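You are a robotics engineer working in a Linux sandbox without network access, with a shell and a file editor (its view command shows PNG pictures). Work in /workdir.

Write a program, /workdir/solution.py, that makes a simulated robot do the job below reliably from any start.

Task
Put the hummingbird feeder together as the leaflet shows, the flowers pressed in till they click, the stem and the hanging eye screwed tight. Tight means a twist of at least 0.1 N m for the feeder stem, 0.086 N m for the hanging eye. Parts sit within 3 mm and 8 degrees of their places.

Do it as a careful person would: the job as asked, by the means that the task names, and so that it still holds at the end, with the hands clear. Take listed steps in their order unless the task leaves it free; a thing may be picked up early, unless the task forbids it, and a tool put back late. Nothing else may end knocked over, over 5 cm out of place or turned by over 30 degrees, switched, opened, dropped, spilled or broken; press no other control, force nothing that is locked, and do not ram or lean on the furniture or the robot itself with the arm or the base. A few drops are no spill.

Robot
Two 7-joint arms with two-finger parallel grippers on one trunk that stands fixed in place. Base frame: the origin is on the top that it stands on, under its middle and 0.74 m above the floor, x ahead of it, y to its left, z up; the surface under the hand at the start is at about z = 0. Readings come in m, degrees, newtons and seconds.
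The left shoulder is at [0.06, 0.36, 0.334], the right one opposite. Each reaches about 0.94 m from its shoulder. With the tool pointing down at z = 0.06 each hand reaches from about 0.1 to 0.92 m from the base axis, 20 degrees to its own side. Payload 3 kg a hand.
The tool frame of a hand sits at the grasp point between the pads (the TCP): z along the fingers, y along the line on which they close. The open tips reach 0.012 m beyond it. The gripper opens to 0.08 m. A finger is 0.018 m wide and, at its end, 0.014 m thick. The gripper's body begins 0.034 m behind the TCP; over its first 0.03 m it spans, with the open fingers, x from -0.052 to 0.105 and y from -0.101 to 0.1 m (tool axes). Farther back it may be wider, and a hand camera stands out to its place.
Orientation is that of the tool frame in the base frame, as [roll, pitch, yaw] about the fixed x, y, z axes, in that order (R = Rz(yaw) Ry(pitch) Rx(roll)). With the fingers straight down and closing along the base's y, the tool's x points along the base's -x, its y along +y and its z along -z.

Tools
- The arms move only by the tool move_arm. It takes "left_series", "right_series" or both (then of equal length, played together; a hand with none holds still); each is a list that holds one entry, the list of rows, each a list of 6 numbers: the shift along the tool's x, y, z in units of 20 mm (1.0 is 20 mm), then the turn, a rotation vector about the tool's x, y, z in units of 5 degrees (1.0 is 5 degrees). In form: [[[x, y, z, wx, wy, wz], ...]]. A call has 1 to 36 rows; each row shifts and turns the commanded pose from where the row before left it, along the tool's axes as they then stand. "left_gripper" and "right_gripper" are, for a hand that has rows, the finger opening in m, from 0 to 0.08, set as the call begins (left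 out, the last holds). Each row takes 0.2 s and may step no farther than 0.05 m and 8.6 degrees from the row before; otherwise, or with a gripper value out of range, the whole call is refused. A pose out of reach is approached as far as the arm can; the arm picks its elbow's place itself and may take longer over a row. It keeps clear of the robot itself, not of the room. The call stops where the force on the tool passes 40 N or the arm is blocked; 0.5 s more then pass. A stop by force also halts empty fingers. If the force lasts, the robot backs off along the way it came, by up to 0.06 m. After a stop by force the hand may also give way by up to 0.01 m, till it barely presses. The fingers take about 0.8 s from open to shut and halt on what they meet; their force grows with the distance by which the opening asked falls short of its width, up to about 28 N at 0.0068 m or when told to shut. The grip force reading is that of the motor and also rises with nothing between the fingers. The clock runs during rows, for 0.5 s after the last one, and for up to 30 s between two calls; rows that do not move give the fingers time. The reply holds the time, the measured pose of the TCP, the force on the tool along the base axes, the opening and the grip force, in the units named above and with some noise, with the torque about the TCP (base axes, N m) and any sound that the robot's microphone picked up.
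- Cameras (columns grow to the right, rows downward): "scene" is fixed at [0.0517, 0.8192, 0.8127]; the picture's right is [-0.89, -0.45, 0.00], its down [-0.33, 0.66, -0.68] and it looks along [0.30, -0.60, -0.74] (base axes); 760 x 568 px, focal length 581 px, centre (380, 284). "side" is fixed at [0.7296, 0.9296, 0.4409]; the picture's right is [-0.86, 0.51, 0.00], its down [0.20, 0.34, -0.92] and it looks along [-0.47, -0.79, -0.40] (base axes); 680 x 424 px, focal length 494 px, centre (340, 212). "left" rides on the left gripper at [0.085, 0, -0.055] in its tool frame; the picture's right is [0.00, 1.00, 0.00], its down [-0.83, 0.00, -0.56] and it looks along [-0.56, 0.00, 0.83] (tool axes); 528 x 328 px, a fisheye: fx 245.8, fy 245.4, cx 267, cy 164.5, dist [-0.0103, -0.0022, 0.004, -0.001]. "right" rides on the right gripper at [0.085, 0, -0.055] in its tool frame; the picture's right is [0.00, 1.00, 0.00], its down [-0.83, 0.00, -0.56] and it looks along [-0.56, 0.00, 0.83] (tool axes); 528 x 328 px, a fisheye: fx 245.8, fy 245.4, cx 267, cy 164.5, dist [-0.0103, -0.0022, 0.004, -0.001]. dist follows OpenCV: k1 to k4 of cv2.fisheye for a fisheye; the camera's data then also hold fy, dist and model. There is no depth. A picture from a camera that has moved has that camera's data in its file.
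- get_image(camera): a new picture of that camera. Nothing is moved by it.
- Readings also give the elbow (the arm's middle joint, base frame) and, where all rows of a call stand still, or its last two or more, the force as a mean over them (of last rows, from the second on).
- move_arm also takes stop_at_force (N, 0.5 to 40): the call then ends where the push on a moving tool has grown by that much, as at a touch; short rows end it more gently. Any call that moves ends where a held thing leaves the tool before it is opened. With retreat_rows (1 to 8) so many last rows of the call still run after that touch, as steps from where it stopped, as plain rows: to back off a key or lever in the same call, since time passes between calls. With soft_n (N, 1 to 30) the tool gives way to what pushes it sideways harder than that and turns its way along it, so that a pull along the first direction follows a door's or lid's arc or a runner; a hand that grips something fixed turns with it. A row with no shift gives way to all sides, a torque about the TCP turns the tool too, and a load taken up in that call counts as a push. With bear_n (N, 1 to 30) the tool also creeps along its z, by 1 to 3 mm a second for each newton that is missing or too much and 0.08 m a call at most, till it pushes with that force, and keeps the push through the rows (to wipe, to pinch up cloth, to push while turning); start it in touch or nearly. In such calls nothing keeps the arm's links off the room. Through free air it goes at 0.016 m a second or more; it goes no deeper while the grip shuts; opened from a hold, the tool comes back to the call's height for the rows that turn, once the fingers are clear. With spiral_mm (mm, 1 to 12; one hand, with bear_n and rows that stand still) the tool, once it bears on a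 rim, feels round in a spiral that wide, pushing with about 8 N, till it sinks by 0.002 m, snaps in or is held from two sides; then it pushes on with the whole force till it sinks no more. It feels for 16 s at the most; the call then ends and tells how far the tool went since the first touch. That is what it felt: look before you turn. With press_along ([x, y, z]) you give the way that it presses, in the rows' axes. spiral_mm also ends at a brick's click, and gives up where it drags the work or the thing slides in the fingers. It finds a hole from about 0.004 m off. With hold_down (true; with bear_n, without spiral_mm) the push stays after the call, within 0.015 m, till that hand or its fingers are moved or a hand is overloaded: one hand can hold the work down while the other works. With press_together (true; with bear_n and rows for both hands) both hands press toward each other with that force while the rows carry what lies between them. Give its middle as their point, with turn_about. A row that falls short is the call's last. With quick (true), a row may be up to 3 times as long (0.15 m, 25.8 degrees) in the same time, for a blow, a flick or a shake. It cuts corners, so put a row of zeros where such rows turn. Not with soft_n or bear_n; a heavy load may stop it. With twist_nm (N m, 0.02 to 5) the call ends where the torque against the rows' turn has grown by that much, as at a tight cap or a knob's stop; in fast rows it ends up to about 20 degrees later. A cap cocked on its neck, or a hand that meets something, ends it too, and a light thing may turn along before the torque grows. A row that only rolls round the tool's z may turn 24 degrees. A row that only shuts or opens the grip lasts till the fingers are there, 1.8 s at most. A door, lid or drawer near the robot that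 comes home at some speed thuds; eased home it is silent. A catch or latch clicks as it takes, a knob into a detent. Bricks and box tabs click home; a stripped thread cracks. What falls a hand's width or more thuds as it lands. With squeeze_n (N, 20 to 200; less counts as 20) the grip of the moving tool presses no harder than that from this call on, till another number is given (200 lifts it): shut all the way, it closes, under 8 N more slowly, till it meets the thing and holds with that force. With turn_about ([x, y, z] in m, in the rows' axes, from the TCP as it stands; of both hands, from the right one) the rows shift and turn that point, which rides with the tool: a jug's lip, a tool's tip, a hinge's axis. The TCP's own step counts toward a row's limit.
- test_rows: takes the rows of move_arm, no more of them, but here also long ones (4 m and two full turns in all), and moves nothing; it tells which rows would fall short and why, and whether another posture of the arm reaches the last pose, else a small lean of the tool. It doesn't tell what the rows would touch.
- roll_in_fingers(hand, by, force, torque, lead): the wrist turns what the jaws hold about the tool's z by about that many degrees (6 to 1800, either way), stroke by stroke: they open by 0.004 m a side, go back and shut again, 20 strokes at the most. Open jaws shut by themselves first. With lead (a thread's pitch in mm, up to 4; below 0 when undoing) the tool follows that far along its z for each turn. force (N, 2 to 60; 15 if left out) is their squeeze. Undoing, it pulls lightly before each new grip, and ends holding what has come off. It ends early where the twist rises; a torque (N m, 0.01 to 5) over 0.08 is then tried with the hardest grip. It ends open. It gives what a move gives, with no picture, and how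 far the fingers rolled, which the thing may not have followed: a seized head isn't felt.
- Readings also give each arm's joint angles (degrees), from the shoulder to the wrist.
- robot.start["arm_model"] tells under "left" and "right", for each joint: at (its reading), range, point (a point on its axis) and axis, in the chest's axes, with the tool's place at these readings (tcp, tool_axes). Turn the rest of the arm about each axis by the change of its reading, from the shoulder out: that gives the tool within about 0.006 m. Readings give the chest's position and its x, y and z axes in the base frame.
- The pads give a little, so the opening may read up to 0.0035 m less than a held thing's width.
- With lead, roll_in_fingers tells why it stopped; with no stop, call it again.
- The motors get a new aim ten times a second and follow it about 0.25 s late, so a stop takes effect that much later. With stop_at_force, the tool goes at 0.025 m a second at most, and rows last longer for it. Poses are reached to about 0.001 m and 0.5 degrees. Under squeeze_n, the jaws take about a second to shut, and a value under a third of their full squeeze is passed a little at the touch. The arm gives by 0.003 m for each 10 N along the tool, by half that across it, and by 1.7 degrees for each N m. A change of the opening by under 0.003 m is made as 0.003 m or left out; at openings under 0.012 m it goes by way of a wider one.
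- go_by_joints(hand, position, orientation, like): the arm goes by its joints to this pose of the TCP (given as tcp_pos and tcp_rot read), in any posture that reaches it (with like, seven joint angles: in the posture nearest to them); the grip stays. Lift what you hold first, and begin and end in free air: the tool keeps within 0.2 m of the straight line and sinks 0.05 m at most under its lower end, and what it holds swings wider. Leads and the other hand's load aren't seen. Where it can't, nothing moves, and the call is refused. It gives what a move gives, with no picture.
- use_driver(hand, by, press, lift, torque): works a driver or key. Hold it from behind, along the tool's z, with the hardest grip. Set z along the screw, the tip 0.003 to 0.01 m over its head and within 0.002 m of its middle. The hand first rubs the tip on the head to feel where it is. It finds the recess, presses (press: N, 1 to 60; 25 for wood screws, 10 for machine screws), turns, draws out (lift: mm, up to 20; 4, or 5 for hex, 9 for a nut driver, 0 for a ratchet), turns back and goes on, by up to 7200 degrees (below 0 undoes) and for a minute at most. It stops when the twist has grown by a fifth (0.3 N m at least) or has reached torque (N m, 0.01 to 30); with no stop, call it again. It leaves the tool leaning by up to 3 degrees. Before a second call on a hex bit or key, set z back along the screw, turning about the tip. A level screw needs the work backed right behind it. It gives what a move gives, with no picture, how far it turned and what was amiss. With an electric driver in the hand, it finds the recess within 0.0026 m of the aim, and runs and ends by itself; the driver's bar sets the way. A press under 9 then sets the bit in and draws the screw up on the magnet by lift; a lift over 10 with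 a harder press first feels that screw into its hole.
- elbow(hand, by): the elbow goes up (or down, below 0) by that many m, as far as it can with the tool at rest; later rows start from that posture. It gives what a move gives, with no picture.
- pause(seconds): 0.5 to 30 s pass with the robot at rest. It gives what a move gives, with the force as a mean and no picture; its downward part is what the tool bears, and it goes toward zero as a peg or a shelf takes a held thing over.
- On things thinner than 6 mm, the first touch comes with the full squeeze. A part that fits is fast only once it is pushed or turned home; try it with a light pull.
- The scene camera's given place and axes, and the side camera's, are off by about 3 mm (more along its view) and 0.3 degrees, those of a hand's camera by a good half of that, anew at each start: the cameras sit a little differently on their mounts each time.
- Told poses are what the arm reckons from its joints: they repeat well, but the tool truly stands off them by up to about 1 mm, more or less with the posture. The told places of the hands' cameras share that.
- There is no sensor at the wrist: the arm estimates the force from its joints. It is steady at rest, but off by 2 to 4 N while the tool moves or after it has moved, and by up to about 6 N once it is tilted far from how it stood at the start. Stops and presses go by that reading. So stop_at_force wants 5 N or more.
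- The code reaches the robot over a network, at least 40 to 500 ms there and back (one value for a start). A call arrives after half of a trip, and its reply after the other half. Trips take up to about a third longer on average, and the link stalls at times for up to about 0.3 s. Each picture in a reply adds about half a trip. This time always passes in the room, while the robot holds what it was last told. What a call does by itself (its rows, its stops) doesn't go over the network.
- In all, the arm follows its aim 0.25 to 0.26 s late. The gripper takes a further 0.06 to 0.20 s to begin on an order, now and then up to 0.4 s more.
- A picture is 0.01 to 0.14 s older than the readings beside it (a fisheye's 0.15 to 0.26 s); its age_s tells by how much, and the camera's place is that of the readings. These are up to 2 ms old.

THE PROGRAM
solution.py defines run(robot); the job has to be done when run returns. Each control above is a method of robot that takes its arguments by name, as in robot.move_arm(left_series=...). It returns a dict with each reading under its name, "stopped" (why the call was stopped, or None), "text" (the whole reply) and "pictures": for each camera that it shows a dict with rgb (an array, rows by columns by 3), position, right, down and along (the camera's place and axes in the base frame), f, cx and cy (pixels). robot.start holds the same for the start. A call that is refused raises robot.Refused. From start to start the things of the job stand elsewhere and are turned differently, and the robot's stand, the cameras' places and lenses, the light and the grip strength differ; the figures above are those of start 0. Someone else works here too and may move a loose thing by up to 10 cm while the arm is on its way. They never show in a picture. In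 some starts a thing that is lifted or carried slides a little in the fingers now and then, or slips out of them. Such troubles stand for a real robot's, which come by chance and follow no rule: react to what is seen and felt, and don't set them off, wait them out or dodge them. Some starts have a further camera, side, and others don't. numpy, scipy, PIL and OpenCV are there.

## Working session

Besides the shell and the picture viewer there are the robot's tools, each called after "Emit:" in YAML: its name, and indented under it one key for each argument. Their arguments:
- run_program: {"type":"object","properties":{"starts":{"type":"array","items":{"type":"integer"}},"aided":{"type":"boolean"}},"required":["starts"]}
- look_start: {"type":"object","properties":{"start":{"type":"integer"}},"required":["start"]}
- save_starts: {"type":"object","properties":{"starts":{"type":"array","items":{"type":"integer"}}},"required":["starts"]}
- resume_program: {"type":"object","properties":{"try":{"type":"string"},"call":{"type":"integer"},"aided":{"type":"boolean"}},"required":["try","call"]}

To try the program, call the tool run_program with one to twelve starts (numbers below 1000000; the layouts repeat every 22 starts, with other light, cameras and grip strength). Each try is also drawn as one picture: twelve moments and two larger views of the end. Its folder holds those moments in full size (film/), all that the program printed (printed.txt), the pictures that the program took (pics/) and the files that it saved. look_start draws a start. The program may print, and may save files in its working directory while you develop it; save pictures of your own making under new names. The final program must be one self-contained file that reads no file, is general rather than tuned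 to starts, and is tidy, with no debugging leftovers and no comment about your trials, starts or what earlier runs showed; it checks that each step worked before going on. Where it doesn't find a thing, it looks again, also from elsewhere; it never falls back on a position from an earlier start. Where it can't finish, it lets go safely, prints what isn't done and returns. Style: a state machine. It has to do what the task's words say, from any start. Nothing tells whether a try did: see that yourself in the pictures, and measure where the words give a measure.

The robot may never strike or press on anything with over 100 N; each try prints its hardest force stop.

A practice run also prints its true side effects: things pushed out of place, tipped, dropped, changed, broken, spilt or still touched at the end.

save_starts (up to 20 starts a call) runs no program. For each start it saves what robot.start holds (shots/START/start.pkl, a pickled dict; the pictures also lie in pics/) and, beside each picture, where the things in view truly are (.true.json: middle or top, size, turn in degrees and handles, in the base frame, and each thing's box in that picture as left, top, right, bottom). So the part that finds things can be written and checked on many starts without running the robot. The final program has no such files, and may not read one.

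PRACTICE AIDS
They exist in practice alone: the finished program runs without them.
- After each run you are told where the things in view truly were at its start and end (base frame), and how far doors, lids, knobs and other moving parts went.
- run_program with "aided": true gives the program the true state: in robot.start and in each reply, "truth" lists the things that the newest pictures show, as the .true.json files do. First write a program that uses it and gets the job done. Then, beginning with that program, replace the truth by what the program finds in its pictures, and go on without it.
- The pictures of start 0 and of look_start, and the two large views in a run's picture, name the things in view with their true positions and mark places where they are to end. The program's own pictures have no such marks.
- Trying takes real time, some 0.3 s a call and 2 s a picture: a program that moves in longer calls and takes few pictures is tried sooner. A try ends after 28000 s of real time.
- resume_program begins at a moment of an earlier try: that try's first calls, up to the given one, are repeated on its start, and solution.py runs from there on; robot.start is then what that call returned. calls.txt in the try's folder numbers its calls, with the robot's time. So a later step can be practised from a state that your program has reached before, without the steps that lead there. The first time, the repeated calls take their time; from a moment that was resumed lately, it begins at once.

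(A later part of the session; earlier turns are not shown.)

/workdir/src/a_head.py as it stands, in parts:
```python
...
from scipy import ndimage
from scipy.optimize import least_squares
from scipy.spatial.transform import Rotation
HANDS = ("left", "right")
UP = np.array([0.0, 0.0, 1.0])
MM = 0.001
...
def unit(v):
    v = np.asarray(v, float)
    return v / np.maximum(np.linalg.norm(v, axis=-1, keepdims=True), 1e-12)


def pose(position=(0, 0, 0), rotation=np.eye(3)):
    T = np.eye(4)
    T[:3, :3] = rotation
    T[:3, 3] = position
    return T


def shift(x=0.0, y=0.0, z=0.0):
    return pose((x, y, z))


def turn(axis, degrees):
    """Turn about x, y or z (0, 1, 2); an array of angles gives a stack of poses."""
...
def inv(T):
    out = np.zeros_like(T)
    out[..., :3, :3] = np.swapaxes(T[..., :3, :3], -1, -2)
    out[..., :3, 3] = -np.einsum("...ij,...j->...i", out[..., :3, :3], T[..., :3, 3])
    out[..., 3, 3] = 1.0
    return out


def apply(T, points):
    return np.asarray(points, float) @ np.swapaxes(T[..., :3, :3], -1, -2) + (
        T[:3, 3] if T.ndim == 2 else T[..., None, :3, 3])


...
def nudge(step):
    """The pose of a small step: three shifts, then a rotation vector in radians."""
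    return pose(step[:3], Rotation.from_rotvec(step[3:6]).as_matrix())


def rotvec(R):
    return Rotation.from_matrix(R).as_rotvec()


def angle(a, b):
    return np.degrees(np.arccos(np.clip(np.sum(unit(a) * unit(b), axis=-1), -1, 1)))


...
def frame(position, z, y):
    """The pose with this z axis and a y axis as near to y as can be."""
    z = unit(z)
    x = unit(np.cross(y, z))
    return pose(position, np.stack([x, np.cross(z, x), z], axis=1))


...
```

View /workdir/tmp/v.png

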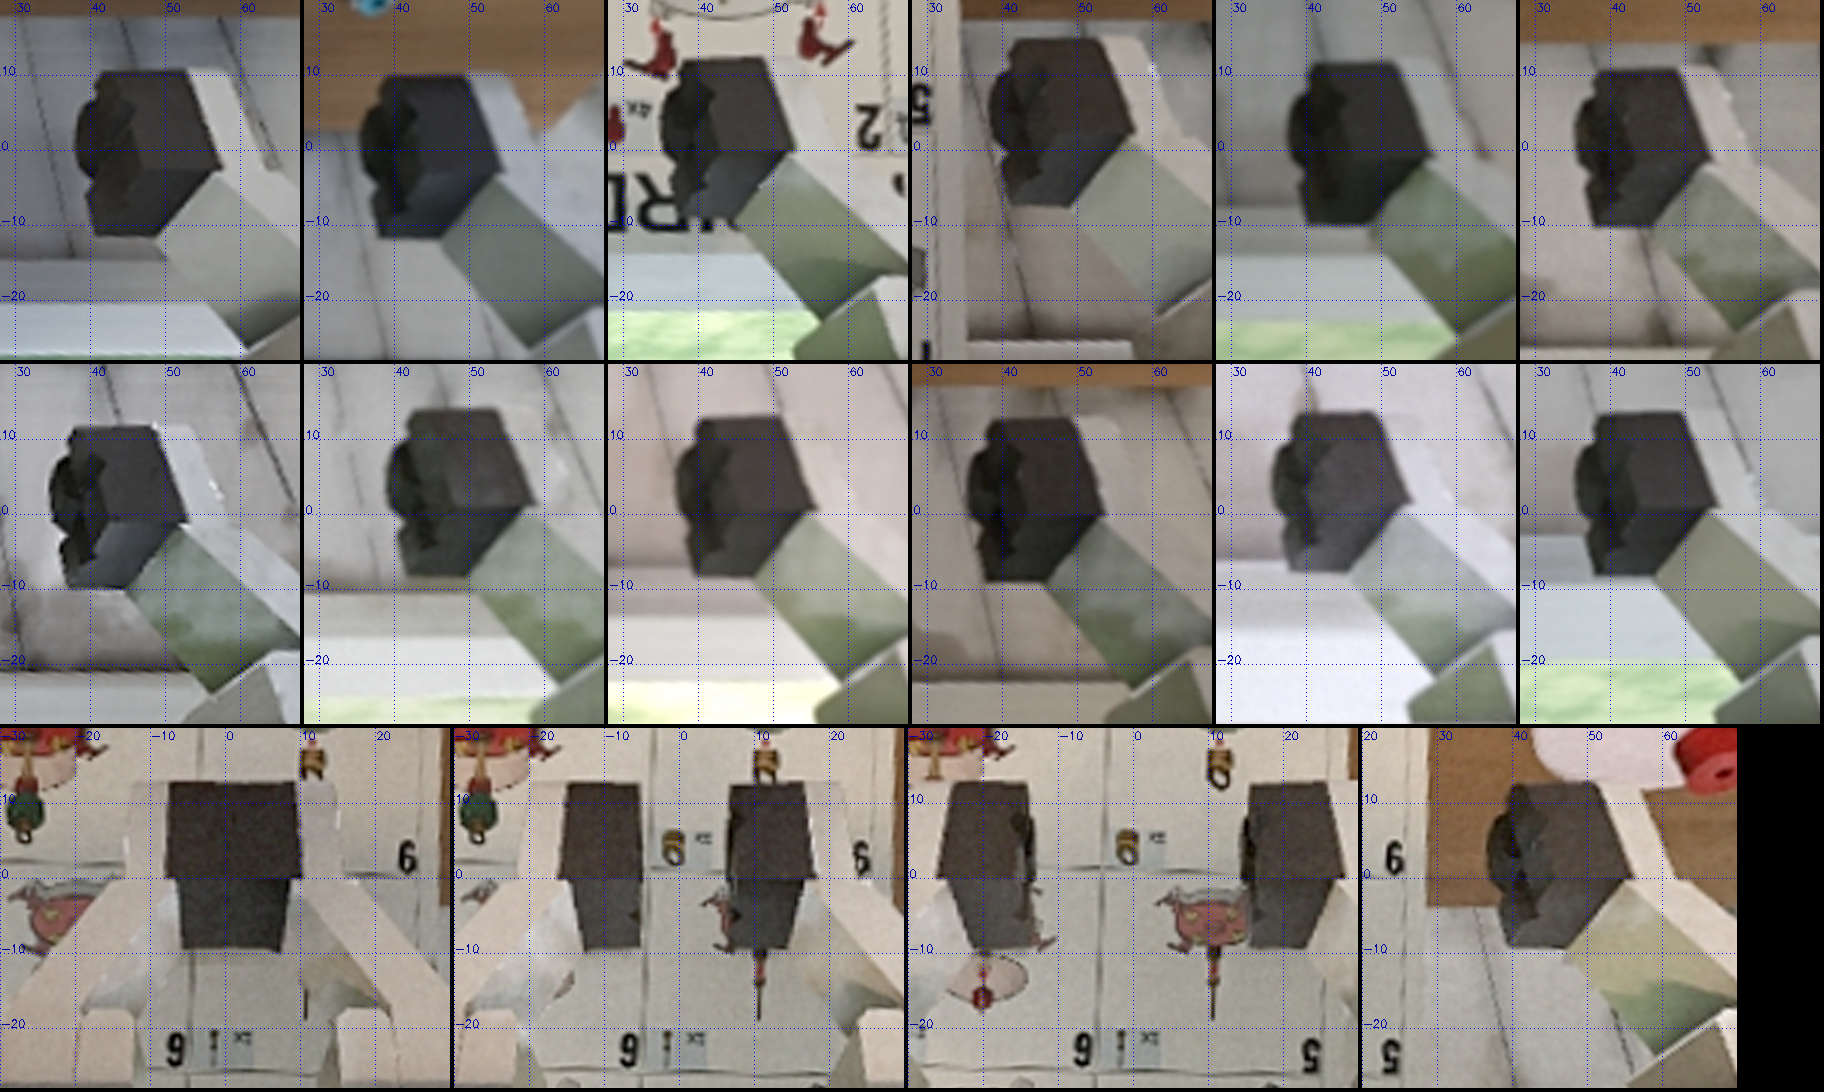

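```bash
cd /workdir; sed -i 's/^from scipy.optimize import least_squares$/from scipy.spatial import ConvexHull, cKDTree/' src/a_head.py; cat > src/c_shapes.py <<'E'


# --------------------------------------------------------------------------------------------
# Shapes: unions of convex solids, given in mm
# --------------------------------------------------------------------------------------------

class Solid:
    """A convex body: its corners, its face planes and points along its edges."""

    def __init__(self, corners_mm):
        self.corners = np.asarray(corners_mm, float) * MM
        self.middle = self.corners.mean(axis=0)
        hull = ConvexHull(self.corners)
        self.volume = hull.volume
        self.triangles = self.corners[hull.simplices]
        self.planes = np.unique(hull.equations.round(7), axis=0)
        spacing = max(1.2 * MM, np.ptp(self.corners, axis=0).max() / 60)
        rows = []
        for face, (triangle, neighbours) in enumerate(zip(hull.simplices, hull.neighbors)):
            for k, other in enumerate(neighbours):
                n0, n1 = hull.equations[face, :3], hull.equations[other, :3]
                if other < face or n0 @ n1 > 0.9999:
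                    continue
                a, b = self.corners[np.delete(triangle, k)]
                count = max(1, round(np.linalg.norm(b - a) / spacing))
                rows += [(a + (b - a) * (i + 0.5) / count, unit(b - a), n0, n1)
                         for i in range(count)]
        self.edges = np.array(rows)

    def entry(self, origin, rays):
        """How far along each ray (1 is its end) it enters the solid; inf where it misses."""
        slope = rays @ self.planes[:, :3].T
        slope[np.abs(slope) < 1e-12] = 1e-12
        t = -(self.planes[:, :3] @ origin + self.planes[:, 3]) / slope
        enter = np.where(slope < 0, t, -np.inf).max(axis=1)
        leave = np.where(slope > 0, t, np.inf).min(axis=1)
        return np.where((enter < leave) & (leave > 0), enter, np.inf)

    def distance(self, points):
        """Distance from the solid, never too large; negative inside."""
        return (points @ self.planes[:, :3].T + self.planes[:, 3]).max(axis=-1)

    def surface(self, spacing):
        points = [self.corners]
        for a, b, c in self.triangles:
            n = int(max(np.linalg.norm(b - a), np.linalg.norm(c - a), np.linalg.norm(c - b))
                    / (0.5 * spacing)) + 1
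            i, j = np.triu_indices(n + 1)
            points.append(a + np.outer(i / n, b - a) + np.outer((j - i) / n, c - a))
        return thinned(np.concatenate(points), 0.75 * spacing)


def thinned(points, spacing):
    _, first = np.unique(np.floor(points / spacing).astype(int), axis=0, return_index=True)
    return points[np.sort(first)]


def placed(corners, at):
    return corners if at is None else apply(at, corners)


def box(x, y, z, at=None):
    return Solid(placed(np.array([(a, b, c) for a in x for b in y for c in z], float), at))


def circle(radius, z=0.0, sides=24, centre=(0, 0)):
    a = np.arange(sides) * 2 * np.pi / sides
    r = radius * 2 / (1 + np.cos(np.pi / sides))
    return np.stack([centre[0] + r * np.cos(a), centre[1] + r * np.sin(a), np.full(sides, z)], 1)


def square(side, z, centre=(0, 0)):
    return np.array([(centre[0] + a * side / 2, centre[1] + b * side / 2, z)
                     for a, b in ((1, 1), (-1, 1), (-1, -1), (1, -1))])


def lathe(profile, sides=24, at=None):
    """A convex solid of revolution from (radius, z) pairs."""
    return Solid(placed(np.concatenate([circle(r, z, sides) for r, z in profile]), at))


def loop_edges(corners_mm, normal=UP, closed=True):
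    """Points along a polygon that runs anticlockwise round the normal, with their tangent,
    outward direction and that normal."""
    corners = np.asarray(corners_mm, float) * MM
    rows = []
    for a, b in list(zip(corners, np.roll(corners, -1, axis=0)))[:None if closed else -1]:
        count = max(1, round(np.linalg.norm(b - a) / (1.2 * MM)))
        skip = 1 if count > 4 else 0
        rows += [(a + (b - a) * (i + 0.5) / count, unit(b - a), np.cross(unit(b - a), normal),
                  normal) for i in range(skip, count - skip)]
    return np.array(rows)


class Shape:
    """A rigid thing of one colour cue; holes are dark patches on its faces."""

    def __init__(self, cue, solids, holes=(), spacing=3.0, hidden=()):
        self.cue, self.solids = cue, list(solids)
        self.holes = np.concatenate(holes) if holes else np.zeros((0, 4, 3))
        self.bodies = self.solids + list(hidden)
        self.corners = np.concatenate([s.corners for s in self.bodies])
        self.middle = np.average([s.middle for s in self.solids], axis=0,
                                 weights=[s.volume ** (2 / 3) for s in self.solids])
        self.radius = np.linalg.norm(self.corners - self.middle, axis=1).max()
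        self.edges = np.concatenate([s.edges for s in self.solids])
        self.cloud = np.concatenate([s.surface(spacing * MM) for s in self.bodies])

    def entry(self, origin, rays):
        return np.min([s.entry(origin, rays) for s in self.bodies], axis=0)

    def distance(self, points):
        return np.min([s.distance(points) for s in self.bodies], axis=0)

    def contours(self, eye):
        """What shows from this point: (cue, points, outward directions) of outline and holes."""
        p, t, n0, n1 = np.moveaxis(self.edges, 1, 0)
        rim = np.sum((eye - p) * n0, axis=1) * np.sum((eye - p) * n1, axis=1) < 0
        p, out = p[rim], unit(np.cross(t[rim], p[rim] - eye))
        out *= np.sign(np.sum(out * (n0 + n1)[rim], axis=1))[:, None]
        rays = p + 1.0 * MM * out - eye
        free = np.all([np.isinf(s.entry(eye, rays)) for s in self.solids], axis=0)
        free &= self.entry(eye, rays) > 1
        found = [(self.cue, p[free], out[free])]
        if len(self.holes):
            p, t, side, normal = np.moveaxis(self.holes, 1, 0)
            out = unit(np.cross(t, p - eye))
            out *= np.sign(np.sum(out * side, axis=1))[:, None]
            free = (angle(eye - p, normal) < 68) & (self.entry(eye, p + MM * normal - eye) > 1)
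            found.append(("dark", p[free], out[free]))
        return found


QUARTERS = [turn(2, a) for a in (0, 90, 180, 270)]

PERCH_PEG, PERCH_TOP, PERCH_BAR_X, PERCH_BAR_Z = 18.0, 36.0, 31.0, 21.0
PERCH = Shape("red", [
    box((-4, 4), (-4, 4), (0, PERCH_PEG)),
    box((-6, 6), (-6, 6), (PERCH_PEG, PERCH_TOP)),
    box((6, PERCH_BAR_X), (-3, 3), (PERCH_BAR_Z - 3, PERCH_BAR_Z + 3)),
    lathe([(2.8, -22), (2.8, 22)], 12, shift(PERCH_BAR_X, 0, PERCH_BAR_Z) @ turn(0, 90))])

FLOWER_PEG, FLOWER_DISC, FLOWER_TOP = 10.0, 12.5, 24.0
PETAL = np.array([(x, s * y, z) for x, y in ((0, 3), (10.2, 5.8), (13.6, 2.9), (15.1, 0.9))
                  for s in (-1, 1) for z in (FLOWER_PEG, FLOWER_DISC)])
FLOWER = Shape("yellow", [
    lathe([(4, 0), (4, FLOWER_PEG)], 16),
    lathe([(6.5, FLOWER_DISC), (6.5, FLOWER_TOP - 1), (5.5, FLOWER_TOP)], 16),
    *(Solid(apply(turn(2, a), PETAL)) for a in range(0, 360, 60))],
    [loop_edges(circle(1.8, FLOWER_TOP, 10))])

EYE_NUT, EYE_RING_Z, EYE_RING_RADIUS = 16.0, 26.8, 10.2
RING_PIECE = np.concatenate([apply(turn(1, a), circle(2.2, 0, 8, (EYE_RING_RADIUS, 0)))
                             for a in (-11.25, 11.25)])
EYE = Shape("brass", [
    lathe([(12.6, 0), (12.6, EYE_NUT - 1), (11.6, EYE_NUT)]),
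    *(Solid(apply(shift(z=EYE_RING_Z) @ turn(1, a), RING_PIECE))
      for a in np.arange(-225, 46, 22.5))])

STEM_NUT, STEM_COLLAR, STEM_THREAD, STEM_TOP = 16.0, 73.5, 142.0, 150.0
STEM = Shape("brass", [
    lathe([(12.6, 0), (12.6, STEM_NUT - 1), (11.6, STEM_NUT)]),
    lathe([(6, STEM_NUT), (6, STEM_COLLAR - 3.5)], 16),
    lathe([(11, STEM_COLLAR - 3.5), (11, STEM_COLLAR)]),
    lathe([(3, STEM_COLLAR), (3, STEM_THREAD)], 12),
    lathe([(2.5, STEM_THREAD), (2.5, STEM_TOP)], 12)])

BEAD_TOP = 18.0
BEAD = Shape("teal", [lathe([(8.5, 0), (12.2, 6), (12.2, 12), (8.5, BEAD_TOP)])])

MOAT_TOP = 30.0
MOAT = Shape("green", [lathe([(25, 0), (25, MOAT_TOP)], 36)],
             [loop_edges(circle(3.5, MOAT_TOP, 16))], 5)

GUARD_DOME, GUARD_TOP = 28.0, 48.0
GUARD = Shape("red", [lathe([(14.2, GUARD_DOME), (14.2, GUARD_TOP)], 32)],
              [loop_edges(circle(3.5, GUARD_TOP, 16))], 7,
              [lathe([(70, 0), (45, 19), (14, GUARD_DOME - 0.5)], 32)])

COVER_PLATE, COVER_TOP, PORT_RADIUS = 8.0, 22.0, 52.5
COVER = Shape("red", [
    lathe([(76, 0), (76, COVER_PLATE)], 64), lathe([(17, COVER_PLATE), (17, COVER_TOP)], 32)],
    [loop_edges(square(16.6, COVER_TOP)),
     *(loop_edges(apply(Q, circle(4.3, COVER_PLATE, 16, (PORT_RADIUS, 0)))) for Q in QUARTERS)], 7)

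SOCKET_RADIUS, SOCKET_TOP, BASIN_RIM, POST_TOP, STUD_TOP = 90.0, 28.0, 32.0, 54.0, 64.0
BASIN = Shape("pale", [
    lathe([(60, 0), (75, BASIN_RIM)], 48),
    *(box((SOCKET_RADIUS - 9, SOCKET_RADIUS + 9), (-9, 9), (0, SOCKET_TOP), Q) for Q in QUARTERS),
    *(box((70, SOCKET_RADIUS - 9), (-3, 3), (6, SOCKET_TOP - 4), Q) for Q in QUARTERS),
    box((-8, 8), (-8, 8), (BASIN_RIM, POST_TOP))],
    [loop_edges(apply(Q, square(9.0, SOCKET_TOP, (SOCKET_RADIUS, 0)))) for Q in QUARTERS], 6,
    [lathe([(2.5, POST_TOP), (2.5, STUD_TOP)], 12)])

BLOCK_TOP = 26.0
BLOCK = Shape("green", [box((-103, 103), (-140, 140), (0, BLOCK_TOP))], spacing=9)

LEAFLET = Shape("pale", [Solid([(x, y, z) for y in (-210, 210) for x, z in
                                ((0, 0), (0, 4), (186, 265), (193, 265), (193, 0))])], spacing=16)
E
cat > src/d_vision.py <<'E'


# --------------------------------------------------------------------------------------------
# Pictures, colour cues and the fit of a shape to its contours
# --------------------------------------------------------------------------------------------

def ramp(value, low, high):
    return np.clip((value - low) / (high - low), 0, 1)


def sample(image, uv):
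    flat = uv.reshape(-1, uv.shape[-2], 2).astype(np.float32)
    out = cv2.remap(image, flat, None, cv2.INTER_LINEAR, borderMode=cv2.BORDER_REPLICATE)
    return out.reshape(uv.shape[:-1] + image.shape[2:])


class View:
    """A picture, the pose of its camera (x right, y down, z ahead) and what blocks its sight."""

    def __init__(self, picture, camera=None, blockers=()):
        self.rgb = np.asarray(picture["rgb"], np.float32)
        self.size = np.array(self.rgb.shape[1::-1])
        self.camera = camera if camera is not None else pose(
            picture["position"], np.stack([picture[k] for k in ("right", "down", "along")], 1))
        self.focal = np.array([picture["f"], picture.get("fy", picture["f"])])
        self.centre = np.array([picture["cx"], picture["cy"]])
        self.dist = np.asarray(picture["dist"]) if picture.get("model") == "fisheye" else None
        self.blockers = list(blockers)
        self.cues = {}

    @property
    def eye(self):
        return self.camera[:3, 3]

    def bent(self, theta):
        if self.dist is None:
            return np.tan(np.minimum(theta, 1.5))
        t2, k = np.minimum(theta, 1.6) ** 2, self.dist
        return theta * (1 + t2 * (k[0] + t2 * (k[1] + t2 * (k[2] + t2 * k[3]))))

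    def project(self, points):
        p = (points - self.eye) @ self.camera[:3, :3]
        r = np.maximum(np.hypot(p[..., 0], p[..., 1]), 1e-9)
        return self.centre + self.focal * p[..., :2] * (
            self.bent(np.arctan2(r, p[..., 2])) / r)[..., None]

    def rays(self, uv):
        p = (np.asarray(uv, float) - self.centre) / self.focal
        r = np.maximum(np.linalg.norm(p, axis=-1, keepdims=True), 1e-9)
        table = np.linspace(0, 1.5, 600)
        theta = np.interp(r, self.bent(table), table)
        return np.concatenate([p / r * np.sin(theta), np.cos(theta)], -1) @ self.camera[:3, :3].T

    def on_level(self, uv, z):
        rays = self.rays(uv)
        return self.eye + rays * ((z - self.eye[2]) / np.minimum(rays[..., 2:], -1e-3))

    def inside(self, uv, border=3):
        ok = np.all((uv > border) & (uv < self.size - 1 - border), axis=-1)
        return ok & (np.linalg.norm((uv - self.centre) / self.focal, axis=-1) < 1.04)

    def unblocked(self, points, blockers=()):
        free = np.ones(len(points), bool)
        for shape, T in self.blockers + list(blockers):
            eye = apply(inv(T), self.eye)
            rays = apply(inv(T), points) - eye
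            near = np.linalg.norm(np.cross(unit(rays), shape.middle - eye), axis=1) < shape.radius
            if near.any():
                free[near] &= shape.entry(eye, rays[near]) > 1
        return free

    def silhouette(self, shape, T, grow=0, solids=None):
        mask = np.zeros(self.size[::-1], np.uint8)
        for solid in solids or shape.bodies:
            points = apply(T, solid.corners)
            if (angle(points - self.eye, self.camera[:3, 2]) < 88).all():
                hull = cv2.convexHull((self.project(points) * 8).round().astype(np.int32))
                cv2.fillConvexPoly(mask, hull, 1, cv2.LINE_8, 3)
        return cv2.dilate(mask, np.ones((2 * grow + 1,) * 2, np.uint8)) > 0

    def cue(self, name):
        """How much each pixel looks like this colour, from 0 to 1."""
        if not self.cues:
            self.cues = colour_cues(self.rgb)
        return self.cues[name]


def colour_cues(rgb):
    """The colour cast is taken from the wooden top, whose shades lie along warm = amber."""
    r, g, b = np.moveaxis(np.log(cv2.GaussianBlur(rgb, (0, 0), 0.7) + 10), 2, 0)
    warm, amber = r - g, g - b
    wood = (warm > 0.15) & (warm < 0.6) & (amber > 0.1) & (amber < 0.6) & (g > 3.9)
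    cast = np.median((warm - amber)[wood]) if wood.mean() > 0.05 else 0.0
    lean = warm - amber - cast
    level = np.percentile(warm[wood] + amber[wood], 70) / 2 if wood.mean() > 0.05 else 0.32
    not_green = ramp(warm, -0.2, -0.05)
    cues = {
        "red": ramp(lean, 0.2, 0.6) * ramp(warm, 0.2, 0.4),
        "yellow": ramp(-lean, 0.2, 0.5) * not_green,
        "brass": np.maximum(ramp(-lean, 0.15, 0.4), ramp(amber - level, 0.12, 0.32)) * not_green,
        "teal": ramp(-warm, 0.1, 0.4) * ramp(-amber, -0.12, 0.02),
        "green": ramp(-warm, 0.0, 0.25) * ramp(amber, 0.0, 0.12),
        "pale": ramp(level - (np.abs(warm) + np.abs(amber)) / 2, 0.2 * level, 0.6 * level)
        * ramp(g, 3.8, 4.3),
        "wood": ramp(-np.abs(lean), -0.25, -0.15) * ramp(warm + amber, 0.7 * level, 1.2 * level),
        "dark": -1.4 * np.maximum(np.maximum(r, g), b)}
    return {name: image.astype(np.float32) for name, image in cues.items()}


def measure_edges(view, cue, points, outward, reach):
    """Looks across each contour point for the step where the cue ends. Gives the step's offset
    (pixels, outward), its weight (0 where there is none) and the pixels to a metre."""
    uv = view.project(points)
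    normal = view.project(points + 1e-4 * outward) - uv
    scale = np.linalg.norm(normal, axis=1)
    normal /= scale[:, None]
    steps = np.arange(-reach - 2.5, reach + 2.6, 0.5)
    profile = sample(view.cue(cue), uv[:, None] + steps[:, None] * normal[:, None])
    kernel = np.array([1, 1, 1, 1, 0.6, 0, -0.6, -1, -1, -1, -1]) / 4.6
    drop = ndimage.correlate1d(profile, kernel, axis=1)[:, 5:-5]
    steps = steps[5:-5]
    best = np.argmax(np.minimum(drop, 0.9) * np.exp(-0.35 * (steps / reach) ** 2) + 0.05 * drop, 1)
    weight = ramp(drop[np.arange(len(best)), best], 0.15, 0.45)
    offset = steps[best]
    if reach <= 3:
        fine = np.arange(-2.5, 2.6, 0.25)
        for _ in range(2):
            colour = sample(view.rgb, uv[:, None] + (offset[:, None] + fine)[..., None]
                            * normal[:, None])
            inner, outer = colour[:, :3].mean(axis=1), colour[:, -3:].mean(axis=1)
            contrast = np.maximum(np.sum((inner - outer) ** 2, axis=1), 1e-6)
            share = np.einsum("nkc,nc->nk", colour - outer[:, None], inner - outer)
            share = np.clip(share / contrast[:, None], 0, 1)
            offset = offset + np.clip(share.sum(axis=1) * 0.25 - 2.625, -1, 1)
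        weight = weight * ramp(np.sqrt(contrast), 8, 30)
    return offset, weight, scale / 1e-4


class Fit:
    """A pose and how well the pictures bear it out."""

    def __init__(self, T, support=0.0, count=0, spread=np.inf):
        self.T, self.support, self.count, self.spread = T, support, count, spread


def contour_rows(shape, T, views, blockers, reach):
    """Every visible contour point as (point, outward, offset, weight, scale, view number)."""
    rows = []
    for number, view in enumerate(views):
        for cue, points, outward in shape.contours(apply(inv(T), view.eye)):
            points, outward = apply(T, points), outward @ T[:3, :3].T
            seen = view.inside(view.project(points))
            seen[seen] = view.unblocked(points[seen], blockers)
            if seen.any():
                points, outward = points[seen], outward[seen]
                rows.append(np.column_stack([
                    points, outward, *measure_edges(view, cue, points, outward, reach),
                    np.full(len(points), number)]))
    return np.concatenate(rows) if rows else np.zeros((0, 10))


def fit_shape(shape, T, views, prior=None, blockers=(), reaches=(7, 7, 5, 3, 3, 2, 2)):
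    """Moves the pose till the contours lie on the edges in the pictures. The prior is a pose
    with the expected errors (m, degrees) along and about given axes: (pose, axes, six sigmas)."""
    anchor, axes, sigma = prior or (T, np.eye(3), (0.02,) * 3 + (40,) * 3)
    stiffness = np.kron(np.eye(2), axes.T) / np.array(
        [*sigma[:3], *np.radians(sigma[3:])])[:, None]
    pivot = apply(anchor, shape.middle)
    fit = Fit(T)
    for reach in reaches:
        rows = contour_rows(shape, fit.T, views, blockers, reach)
        if len(rows) < 8:
            return Fit(fit.T)
        points, outward, (offset, weight, scale) = rows[:, :3], rows[:, 3:6], rows[:, 6:9].T
        middle = apply(fit.T, shape.middle)
        J = np.hstack([outward, np.cross(points - middle, outward)]) * scale[:, None]
        away = np.concatenate([middle - pivot, rotvec(fit.T[:3, :3] @ anchor[:3, :3].T)])
        step = np.zeros(6)
        for _ in range(4):
            w = weight / (1 + ((offset - J @ step) / (0.25 * reach)) ** 2) / (0.4 * reach) ** 2
            H = J.T @ (J * w[:, None]) + stiffness.T @ stiffness
            step = np.linalg.solve(H, J.T @ (w * offset) - stiffness.T @ stiffness @ away)
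        good = (weight > 0.3) & (np.abs(offset - J @ step) < 1.0)
        fit = Fit(pose(middle) @ nudge(step) @ pose(-middle) @ fit.T, good.mean(), good.sum(),
                  np.sqrt(np.linalg.eigvalsh(np.linalg.inv(H)[:3, :3]).max()))
    return fit


# --------------------------------------------------------------------------------------------
# The fingers in their own camera: they tell where that camera sits on its mount
# --------------------------------------------------------------------------------------------

CAMERA_MOUNT = frame([0.085, 0, -0.055], [-0.5628, 0, 0.8266], [-0.8266, 0, -0.5628])
PAD_HALF, PAD_BACK, PAD_TIP, PAD_THICK = 8.75, -5.6, 12.3, 7.6


class Pads:
    """The edges of the dark finger pads that stand out in the hand's own picture."""

    middle = np.zeros(3)

    def __init__(self, opening):
        inner = opening / MM / 2
        outer = inner + PAD_THICK
        front = loop_edges([(PAD_HALF, outer, PAD_BACK), (PAD_HALF, outer, PAD_TIP),
                            (PAD_HALF, inner + 1, PAD_TIP)], (1, 0, 0), closed=False)
        back = loop_edges([(-PAD_HALF, inner + 1, PAD_BACK), (-PAD_HALF, outer, PAD_BACK),
                           (PAD_HALF, outer, PAD_BACK)], (0, 0, -1), closed=False)
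        edges = np.concatenate([front, back])
        self.edges = np.concatenate([edges, edges * (1, -1, 1)])

    def contours(self, eye):
        p, t, side, _ = np.moveaxis(self.edges, 1, 0)
        out = unit(np.cross(t, p - eye))
        return [("dark", p, out * np.sign(np.sum(out * side, axis=1))[:, None])]


def calibrate_camera(pictures, opening):
    """The camera's pose in the tool frame, from pictures of the fingers at one opening."""
    views = [View(picture, CAMERA_MOUNT) for picture in pictures]
    pads = Pads(opening)
    prior = (np.eye(4), np.eye(3), (0.002,) * 3 + (0.15,) * 3)
    fits = [fit_shape(pads, shift(a * 0.55, b, a * 0.835), views, prior)
            for a in (-0.003, 0, 0.003) for b in (-0.003, 0, 0.003)]
    best = max(fits, key=lambda fit: fit.support)
    return inv(best.T) @ CAMERA_MOUNT, best.support
E
cat > tmp/lib.py <<'E'
import glob,pickle,time,sys,json
for _f in sorted(glob.glob('/workdir/src/[a-y]_*.py')): exec(compile(open(_f).read(),_f,'exec'))
from PIL import Image
np.set_printoptions(precision=3,suppress=True,linewidth=200)
def save(rows,name='/workdir/tmp/v.png'):
    R=[]
    for r in rows:
        h=max(i.shape[0] for i in r); R.append(np.hstack([np.pad(i,((0,h-i.shape[0]),(0,2),(0,0))) for i in r]))
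    w=max(r.shape[1] for r in R)
    Image.fromarray(np.vstack([np.pad(r,((0,2),(0,w-r.shape[1]),(0,0))) for r in R])).save(name)
def grid(ims,cols,name='/workdir/tmp/v.png'): save([ims[i:i+cols] for i in range(0,len(ims),cols)],name)
def overlay(view,shape,T,size=300,half=None,blockers=(),text='',cue=None):
    rows=contour_rows(shape,T,[view],blockers,2)
    c=view.project(apply(T,shape.middle))
    uv=view.project(rows[:,:3])
    if half is None: half=max(np.abs(uv-c).max()+6,12) if len(uv) else 60
    s=size/(2*half); M=np.array([[s,0,size/2-s*c[0]],[0,s,size/2-s*c[1]]])
    src=(255*(view.rgb/255)**0.8) if cue is None else np.dstack([view.cue(cue)*255]*3)
    im=cv2.warpAffine(src.astype(np.uint8),M,(size,size),flags=cv2.INTER_CUBIC)
    for p,r in zip(uv,rows):
        q=(M@[*p,1]*16).round().astype(int)
        cv2.circle(im,tuple(q),14,(0,255,0) if r[7]>0.3 and abs(r[6])<1 else (0,80,255),-1,cv2.LINE_AA,4)
    cv2.putText(im,text,(2,12),0,0.42,(255,255,255),1)
    return im
def start(n): return pickle.load(open(f'/workdir/shots/{n}/start.pkl','rb'))
E
cat > tmp/t1.py <<'E'
exec(open('tmp/lib.py').read())
S6=pickle.load(open('runs/006_start17/shots.pkl','rb'))
res=[];ims=[];off=[]
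for n in range(40):
    s=start(n)
    for h in HANDS:
        t=time.time()
        C,sup=calibrate_camera([s['pictures'][h]],0.08)
        res.append([*(C[:3,3]-CAMERA_MOUNT[:3,3])*1000,*np.degrees(rotvec(C[:3,:3]@CAMERA_MOUNT[:3,:3].T)),sup])
        v=View(s['pictures'][h],C)
        rows=contour_rows(Pads(0.08),np.eye(4),[v],(),2)
        if len(rows)==len(Pads(0.08).edges): off.append(np.where(rows[:,7]>0.5,rows[:,6],np.nan))
        if n<3: ims.append(overlay(v,Pads(0.08),np.eye(4),600,140)[220:380])
res=np.array(res);print(res.mean(0),res.std(0),res[:,-1].min(),time.time()-t)
print(res[:6],res[44:50])
print(np.nanmedian(off,0).round(2))
C,sup=calibrate_camera([S6[k]['pic'] for k in S6 if S6[k]['hand']=='left' and k[:3] in('cov','bas')],0.08);print(C,sup)
for k in range(4):
    g=S6[f'own_{k}']['gap']['left'];v=View(S6[f'own_{k}']['pic'],C);f=fit_shape(Pads(g),np.eye(4),[v],(np.eye(4),np.eye(3),(0.002,)*3+(0.01,)*3));print(g,f.T[:3,3]*1000,f.support)
    rows=contour_rows(Pads(g),np.eye(4),[v],(),2); n=len(rows)//2; print(((rows[:n,6]+rows[n:,6])/2).round(1))
grid(ims,3)
E
python3 tmp/t1.py
```

```text
[-2.824  0.087  0.718  0.011  0.012 -0.008  0.757] [1.506 0.983 1.788 0.039 0.004 0.021 0.04 ] 0.6764705882352942 0.06651926040649414
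[[-3.074 -0.774  3.257  0.054  0.01  -0.024  0.824]
 [-2.322 -0.419  2.736  0.006  0.011 -0.005  0.779]
 [-2.845  0.966  3.151  0.04   0.023 -0.023  0.809]
 [-3.935 -0.432  1.963  0.01   0.013 -0.001  0.765]
 [-1.247  0.654 -0.489 -0.038  0.008  0.018  0.75 ]
 [-2.061  0.914 -0.194  0.032  0.01  -0.027  0.765]] [[-0.81   2.123 -2.915 -0.005  0.018  0.013  0.838]
 [-1.389 -0.584 -1.168  0.063  0.007 -0.044  0.721]
 [-1.976 -0.493 -0.793  0.066  0.01  -0.036  0.809]
 [-4.105  1.205 -0.143 -0.085  0.008  0.04   0.824]
 [-0.179  1.365 -2.75  -0.008  0.011  0.     0.765]
 [-1.998 -0.052 -0.359  0.059  0.006 -0.037  0.735]]
[ 0.28  0.24  0.21  0.18  0.14  0.1   0.08  0.03  0.01 -0.14 -1.04 -3.02  0.57  2.04  0.77  0.12 -0.8   0.87  0.93  0.96  1.   -0.11 -0.09 -0.1  -0.09 -0.13 -0.11 -0.11 -0.09 -0.11 -0.09 -0.12 -0.04
  0.2   0.21  0.23  0.23  0.22  0.18  0.12  0.14  0.13  0.1  -0.05 -0.94 -2.66 -0.09 -1.42 -0.81 -1.09 -1.58  0.93  0.98  1.04  1.07 -0.11 -0.09 -0.1  -0.09 -0.12 -0.11 -0.14 -0.12 -0.13 -0.15 -0.12
 -0.11  0.09]
[[ 0.001 -0.828 -0.561  0.084]
 [ 1.     0.002 -0.001 -0.001]
 [ 0.002 -0.561  0.828 -0.056]
 [ 0.     0.     0.     1.   ]] 0.4834558823529412
0.0 [-0.975  0.624 -0.534] 0.47058823529411764
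[ 1.9  1.9  2.   1.8  1.8  2.   2.   1.9  1.7  1.7  1.7  0.8 -2.2  1.1  0.1  1.5  1.8  2.1  2.   2.1  2.7 -1.1 -1.2 -1.3 -1.2 -1.3 -1.4 -1.5 -1.4 -1.5 -1.6 -1.4 -1.5 -1.1]
0.012 [ 3.509 -0.035 -2.969] 0.47058823529411764
[ 4.   4.   4.   4.   4.   4.   4.   4.   4.   4.   4.  -2.8 -1.6  1.4 -1.5 -0.3  3.2  2.1  3.1  1.2  2.1  1.9  2.   2.1  2.1  2.   2.   2.   2.2  2.1  1.9  2.1  2.1  2.3]
0.03 [ 5.558 -0.037 -2.598] 0.6764705882352942
[ 4.   4.   4.   4.   4.   4.   4.   4.   4.   4.   3.7 -1.4  0.4 -1.5 -1.  -0.  -0.3  2.2  2.   2.1  2.9  2.4  2.4  2.4  2.7  2.5  2.5  2.8  2.6  2.7  2.8  2.7  2.8  2.8]
0.0796 [ 3.057 -0.067 -2.027] 0.7205882352941176
[ 4.   4.   4.   4.   4.   4.   4.   4.   3.9  3.8  2.6 -2.2 -1.1 -2.2 -3.  -2.7  1.7  1.7  1.8  1.8  1.8  3.   3.   2.9  3.1  3.1  3.1  3.   3.   3.   3.1  3.2  3.3  3.2]
```

View /workdir/tmp/v.png

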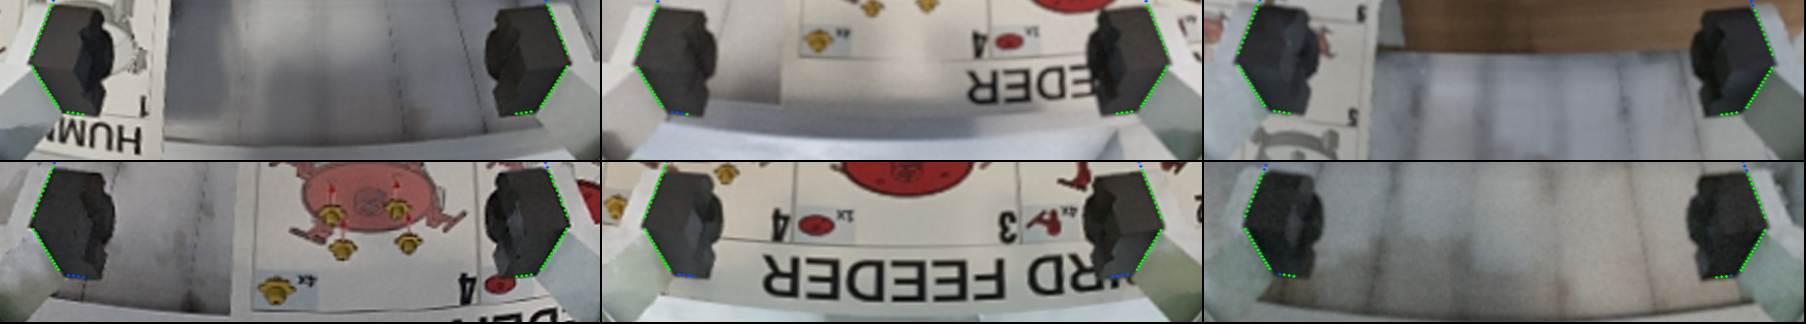

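```bash
cd /workdir; cat > tmp/t1.py <<'E'
exec(open('tmp/lib.py').read())
from scipy.optimize import least_squares
S6=pickle.load(open('runs/006_start17/shots.pkl','rb'))
V=[View(start(n)['pictures'][h],CAMERA_MOUNT) for n in range(40) for h in HANDS]
own=[(S6[f'own_{k}']['gap']['left'],View(S6[f'own_{k}']['pic'],CAMERA_MOUNT)) for k in range(4)]
def segs(p,g):
    X,Zb,Zt,T,Xb=p; i=g*500;o=i+T
    S=[((X,o,Zb),(X,o,Zt),(0,1,0)),((X,o,Zt),(X,i+1,Zt),(0,0,1)),((Xb,i+1,Zb),(Xb,o,Zb),(-1,0,0)),((Xb,o,Zb),(X,o,Zb),(0,1,0))]
    P=[];O=[]
    for (a,b,side),n in zip(S,(8,4,4,8)):
        a,b=np.array(a)*MM,np.array(b)*MM
        for u in np.linspace(0.2,0.8,n):
            for m in ((1,1,1),(1,-1,1)):
                q=(a+(b-a)*u)*m; o_=unit(np.cross((b-a)*m,q-CAMERA_MOUNT[:3,3])); P.append(q);O.append(o_*np.sign(o_@(np.array(side)*m)))
    return np.array(P),np.array(O)
p=np.array([8.75,-7.3,9.3,8.0,-8.75]);
data=[(0.0801,v,k) for k,v in enumerate(V)]+[(g,v,80) for g,v in own for _ in range(5)]
t=np.zeros((81,6))
for it,reach in enumerate((7,7,5,3,3,2,2,2)):
    obs=[]
    for g,v,k in data:
        P,O=segs(p,g);P=apply(nudge(t[k]),P);off,w,sc=measure_edges(v,'dark',P,O,reach)
        obs.append((P+O*(off/sc)[:,None],O,w,sc))
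    def res(x):
        pp=x[:5];tt=x[5:].reshape(81,6)*1e-3;r=[]
        for (g,v,k),(Q,O,w,sc) in zip(data,obs):
            P=cache.setdefault((tuple(pp),g),None)
            if P is None: P=cache[(tuple(pp),g)]=segs(pp,g)[0]
            P=P+tt[k,:3]+np.cross(tt[k,3:],P)
            r.append(np.sum((P-Q)*O,1)*sc*w)
        return np.concatenate(r+[(tt/[0.0015,0.0015,0.0015,0.002,0.002,0.002]).ravel()*0.3,tt[:80].mean(0)*3000])
    cache={}
    s=least_squares(res,np.r_[p,t.ravel()*1e3],loss='soft_l1',f_scale=0.3,max_nfev=4)
    p=s.x[:5];t=s.x[5:].reshape(81,6)*1e-3
    print(p,np.median(np.abs(s.fun[:4800])))
print(t[:80].mean(0)*1e3,t[:80].std(0)*1e3,t[80]*1e3)
R=s.fun[:4800].reshape(100,48);print(np.median(R[:80],0).round(2));print(R[80::5].round(1))
E
python3 tmp/t1.py
```

```text
[10.09  -5.669  8.47   8.343 -7.867] 1.3380221477080911
[10.593 -5.465  7.949  8.114 -8.401] 0.727603165948498
[10.81  -5.583  7.732  7.971 -8.127] 0.22012326858217518
[10.953 -5.682  7.91   8.034 -8.124] 0.5325038042803951
[10.951 -5.759  7.713  7.992 -8.209] 0.46453451144150054
[10.965 -5.701  7.876  8.036 -8.115] 0.41317261466888094
[10.87  -5.765  7.798  8.061 -8.111] 0.3478990876472646
[10.951 -5.718  7.879  8.008 -8.044] 0.33700392082714525
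[ 0.02  -0.067 -0.002 -0.005  0.001  0.005] [0.977 0.817 1.405 0.033 0.003 0.02 ] [ 1.285  1.527  0.317  0.013 -0.024  0.009]
[-0.11 -0.11 -0.05 -0.03 -0.04 -0.08 -0.02 -0.05 -0.   -0.01  0.06 -0.    0.08 -0.    0.07  0.    0.1   0.07  0.12  0.03  0.19  0.11  0.28  0.16  0.02  0.1  -0.04  0.   -0.07 -0.03 -0.12 -0.06 -0.04
 -0.08 -0.09 -0.09 -0.13 -0.11 -0.11 -0.11 -0.11 -0.05 -0.06 -0.11 -0.09 -0.05 -0.11 -0.07]
[[ 0.4 -0.3  0.2 -0.   0.1 -0.2  0.7 -0.1  0.3 -0.2  0.3 -0.4  0.5 -0.5  0.5 -0.3  1.9  1.7  2.1  1.9  2.1  1.9  2.1  1.9 -2.  -2.1 -1.9 -1.9 -2.4 -1.9 -3.5 -2.   2.8  2.2  2.9  2.   3.   2.3  3.
   2.4  3.2  2.5  3.2  2.6  3.   2.5  3.1  2.6]
 [-1.6 -2.6 -1.2 -2.9 -1.5 -2.6 -1.7 -2.6 -1.3 -2.8 -1.6 -2.6 -1.7 -2.6 -1.6 -2.9  2.   1.7  1.3  1.7  2.1  1.7  2.6  2.2 -2.  -2.  -5.2 -2.3 -5.  -2.1 -2.3 -2.5 -0.1 -0.8 -0.1 -0.6 -0.1 -1.  -0.1
  -0.7 -0.1 -0.7 -0.  -0.8  0.  -0.8 -0.2 -0.7]
 [-1.2 -2.  -1.2 -1.9 -1.1 -1.9 -1.1 -2.  -1.  -1.8 -0.9 -1.6 -0.8 -1.7 -0.7 -1.7  2.   1.6  2.   1.7  2.1  1.7  2.4  1.7 -2.1 -2.1 -1.9 -2.  -2.  -4.3 -2.3 -4.2 -0.2 -1.1 -0.3 -0.7 -0.5 -1.1 -0.4
  -0.9 -0.6 -1.1 -0.6 -0.8 -0.7 -0.8 -0.6 -0.9]
 [ 0.9  0.4  1.   0.6  0.9  0.3  0.9  0.3  1.   0.3  1.1  0.3  1.2  0.2  1.1  0.2  1.5  1.5  1.7  1.5  1.6  1.6  0.7  1.7 -1.6 -1.6 -1.7 -1.7 -1.7 -1.7 -1.9 -1.9 -0.8 -1.3 -0.8 -1.2 -0.9 -1.2 -0.9
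  -1.3 -0.9 -1.1 -0.7 -1.  -0.7 -1.1 -0.9 -1.2]]
```

```bash
cd /workdir; python3 - <<'E'
s=open('src/d_vision.py').read()
a=s.index('PAD_HALF, PAD_BACK'); b=s.index('class Pads')
s=s[:a]+'PAD_NEAR, PAD_FAR, PAD_BACK, PAD_TIP, PAD_THICK = 10.95, -8.05, -5.72, 7.88, 8.0\n\n\n'+s[b:]
a=s.index('        front = loop_edges'); b=s.index('        edges = np.concatenate([front')
s=s[:a]+'''        front = loop_edges([(PAD_NEAR, outer, PAD_BACK), (PAD_NEAR, outer, PAD_TIP),
                            (PAD_NEAR, inner + 1, PAD_TIP)], (1, 0, 0), closed=False)
        back = loop_edges([(PAD_FAR, inner + 1, PAD_BACK), (PAD_FAR, outer, PAD_BACK),
                           (PAD_NEAR, outer, PAD_BACK)], (0, 0, -1), closed=False)
'''+s[b:]
open('src/d_vision.py','w').write(s)
E
cat > tmp/t1.py <<'E'
exec(open('tmp/lib.py').read())
S6=pickle.load(open('runs/006_start17/shots.pkl','rb'));S4=pickle.load(open('runs/004_start0/shots.pkl','rb'))
res=[];off=[]
def d(C): return np.array([*(C[:3,3]-CAMERA_MOUNT[:3,3])*1000,*np.degrees(rotvec(C[:3,:3]@CAMERA_MOUNT[:3,:3].T))])
for n in range(40):
    s=start(n)
    for h in HANDS:
        C,sup=calibrate_camera([s['pictures'][h]],0.0801)
        res.append([*d(C),sup])
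        rows=contour_rows(Pads(0.0801),np.eye(4),[View(s['pictures'][h],C)],(),2)
        off.append(np.where(rows[:,7]>0.5,rows[:,6],np.nan))
res=np.array(res);print(res.mean(0),res.std(0),np.sort(res[:,-1])[:8]);print(res[:2],res[34:36])
print(np.nanmedian(off,0).round(2))
for S in (S4,S6):
  for h in HANDS:
    ks=[k for k in S if S[k]['hand']==h and k[:3] not in('own',) and k[:5]!='stemo']
    R=np.array([[*d(c),s] for c,s in (calibrate_camera([S[k]['pic']],0.0801) for k in ks)]);print(h,np.median(R,0),R.std(0))
for k in range(4):
    g=S6[f'own_{k}']['gap']['left'];C,sup=calibrate_camera([S6[f'own_{k}']['pic']],g);print(g,d(C),sup)
E
python3 tmp/t1.py
```

```text
[-0.046  0.086  0.086  0.008 -0.006 -0.007  0.991] [1.523 0.989 1.794 0.055 0.007 0.034 0.018] [0.903 0.935 0.935 0.935 0.952 0.968 0.968 0.968]
[[-0.353 -0.771  2.606  0.078 -0.008 -0.04   0.968]
 [ 0.441 -0.411  2.116 -0.026 -0.005  0.026  1.   ]] [[-0.721 -1.392  0.261  0.033  0.004 -0.027  0.968]
 [-1.871 -0.77   1.211  0.056 -0.013 -0.03   1.   ]]
[ 0.1   0.07  0.01  0.01 -0.07 -0.09 -0.11 -0.12 -0.19  0.04 -0.   -0.06 -0.14 -0.22 -0.17 -0.09 -0.09 -0.03  0.02  0.03  0.    0.03  0.01 -0.    0.02  0.02  0.01  0.02  0.04  0.1   0.41  0.04  0.07
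  0.06  0.05 -0.01 -0.03 -0.05 -0.04 -0.09  0.04 -0.   -0.05 -0.09 -0.18 -0.11 -0.09 -0.02 -0.01  0.02  0.01 -0.01  0.02  0.   -0.03 -0.01  0.01 -0.01 -0.03 -0.01  0.02  0.33]
left [-0.376 -0.81   2.613  0.08  -0.001 -0.055  1.   ] [0.039 0.032 0.028 0.018 0.005 0.01  0.063]
right [ 0.419 -0.372  2.105 -0.003 -0.004  0.017  1.   ] [0.04  0.028 0.041 0.022 0.006 0.013 0.042]
left [ 2.297 -1.423 -1.841  0.031  0.009 -0.017  0.919] [1.463 0.041 1.01  0.026 0.008 0.016 0.097]
right [-1.931 -0.779  1.229  0.085 -0.005 -0.025  0.935] [0.029 0.009 0.015 0.013 0.003 0.015 0.044]
0.0 [-0.796 -1.404  0.269 -0.003  0.011 -0.006] 0.5483870967741935
0.012 [-0.938 -1.42   0.443  0.009  0.007 -0.014] 0.6612903225806451
0.03 [-1.222 -1.473  0.563  0.018 -0.003 -0.025] 0.7419354838709677
0.0796 [-0.844 -1.369  0.282  0.018  0.009 -0.003] 0.9838709677419355
```

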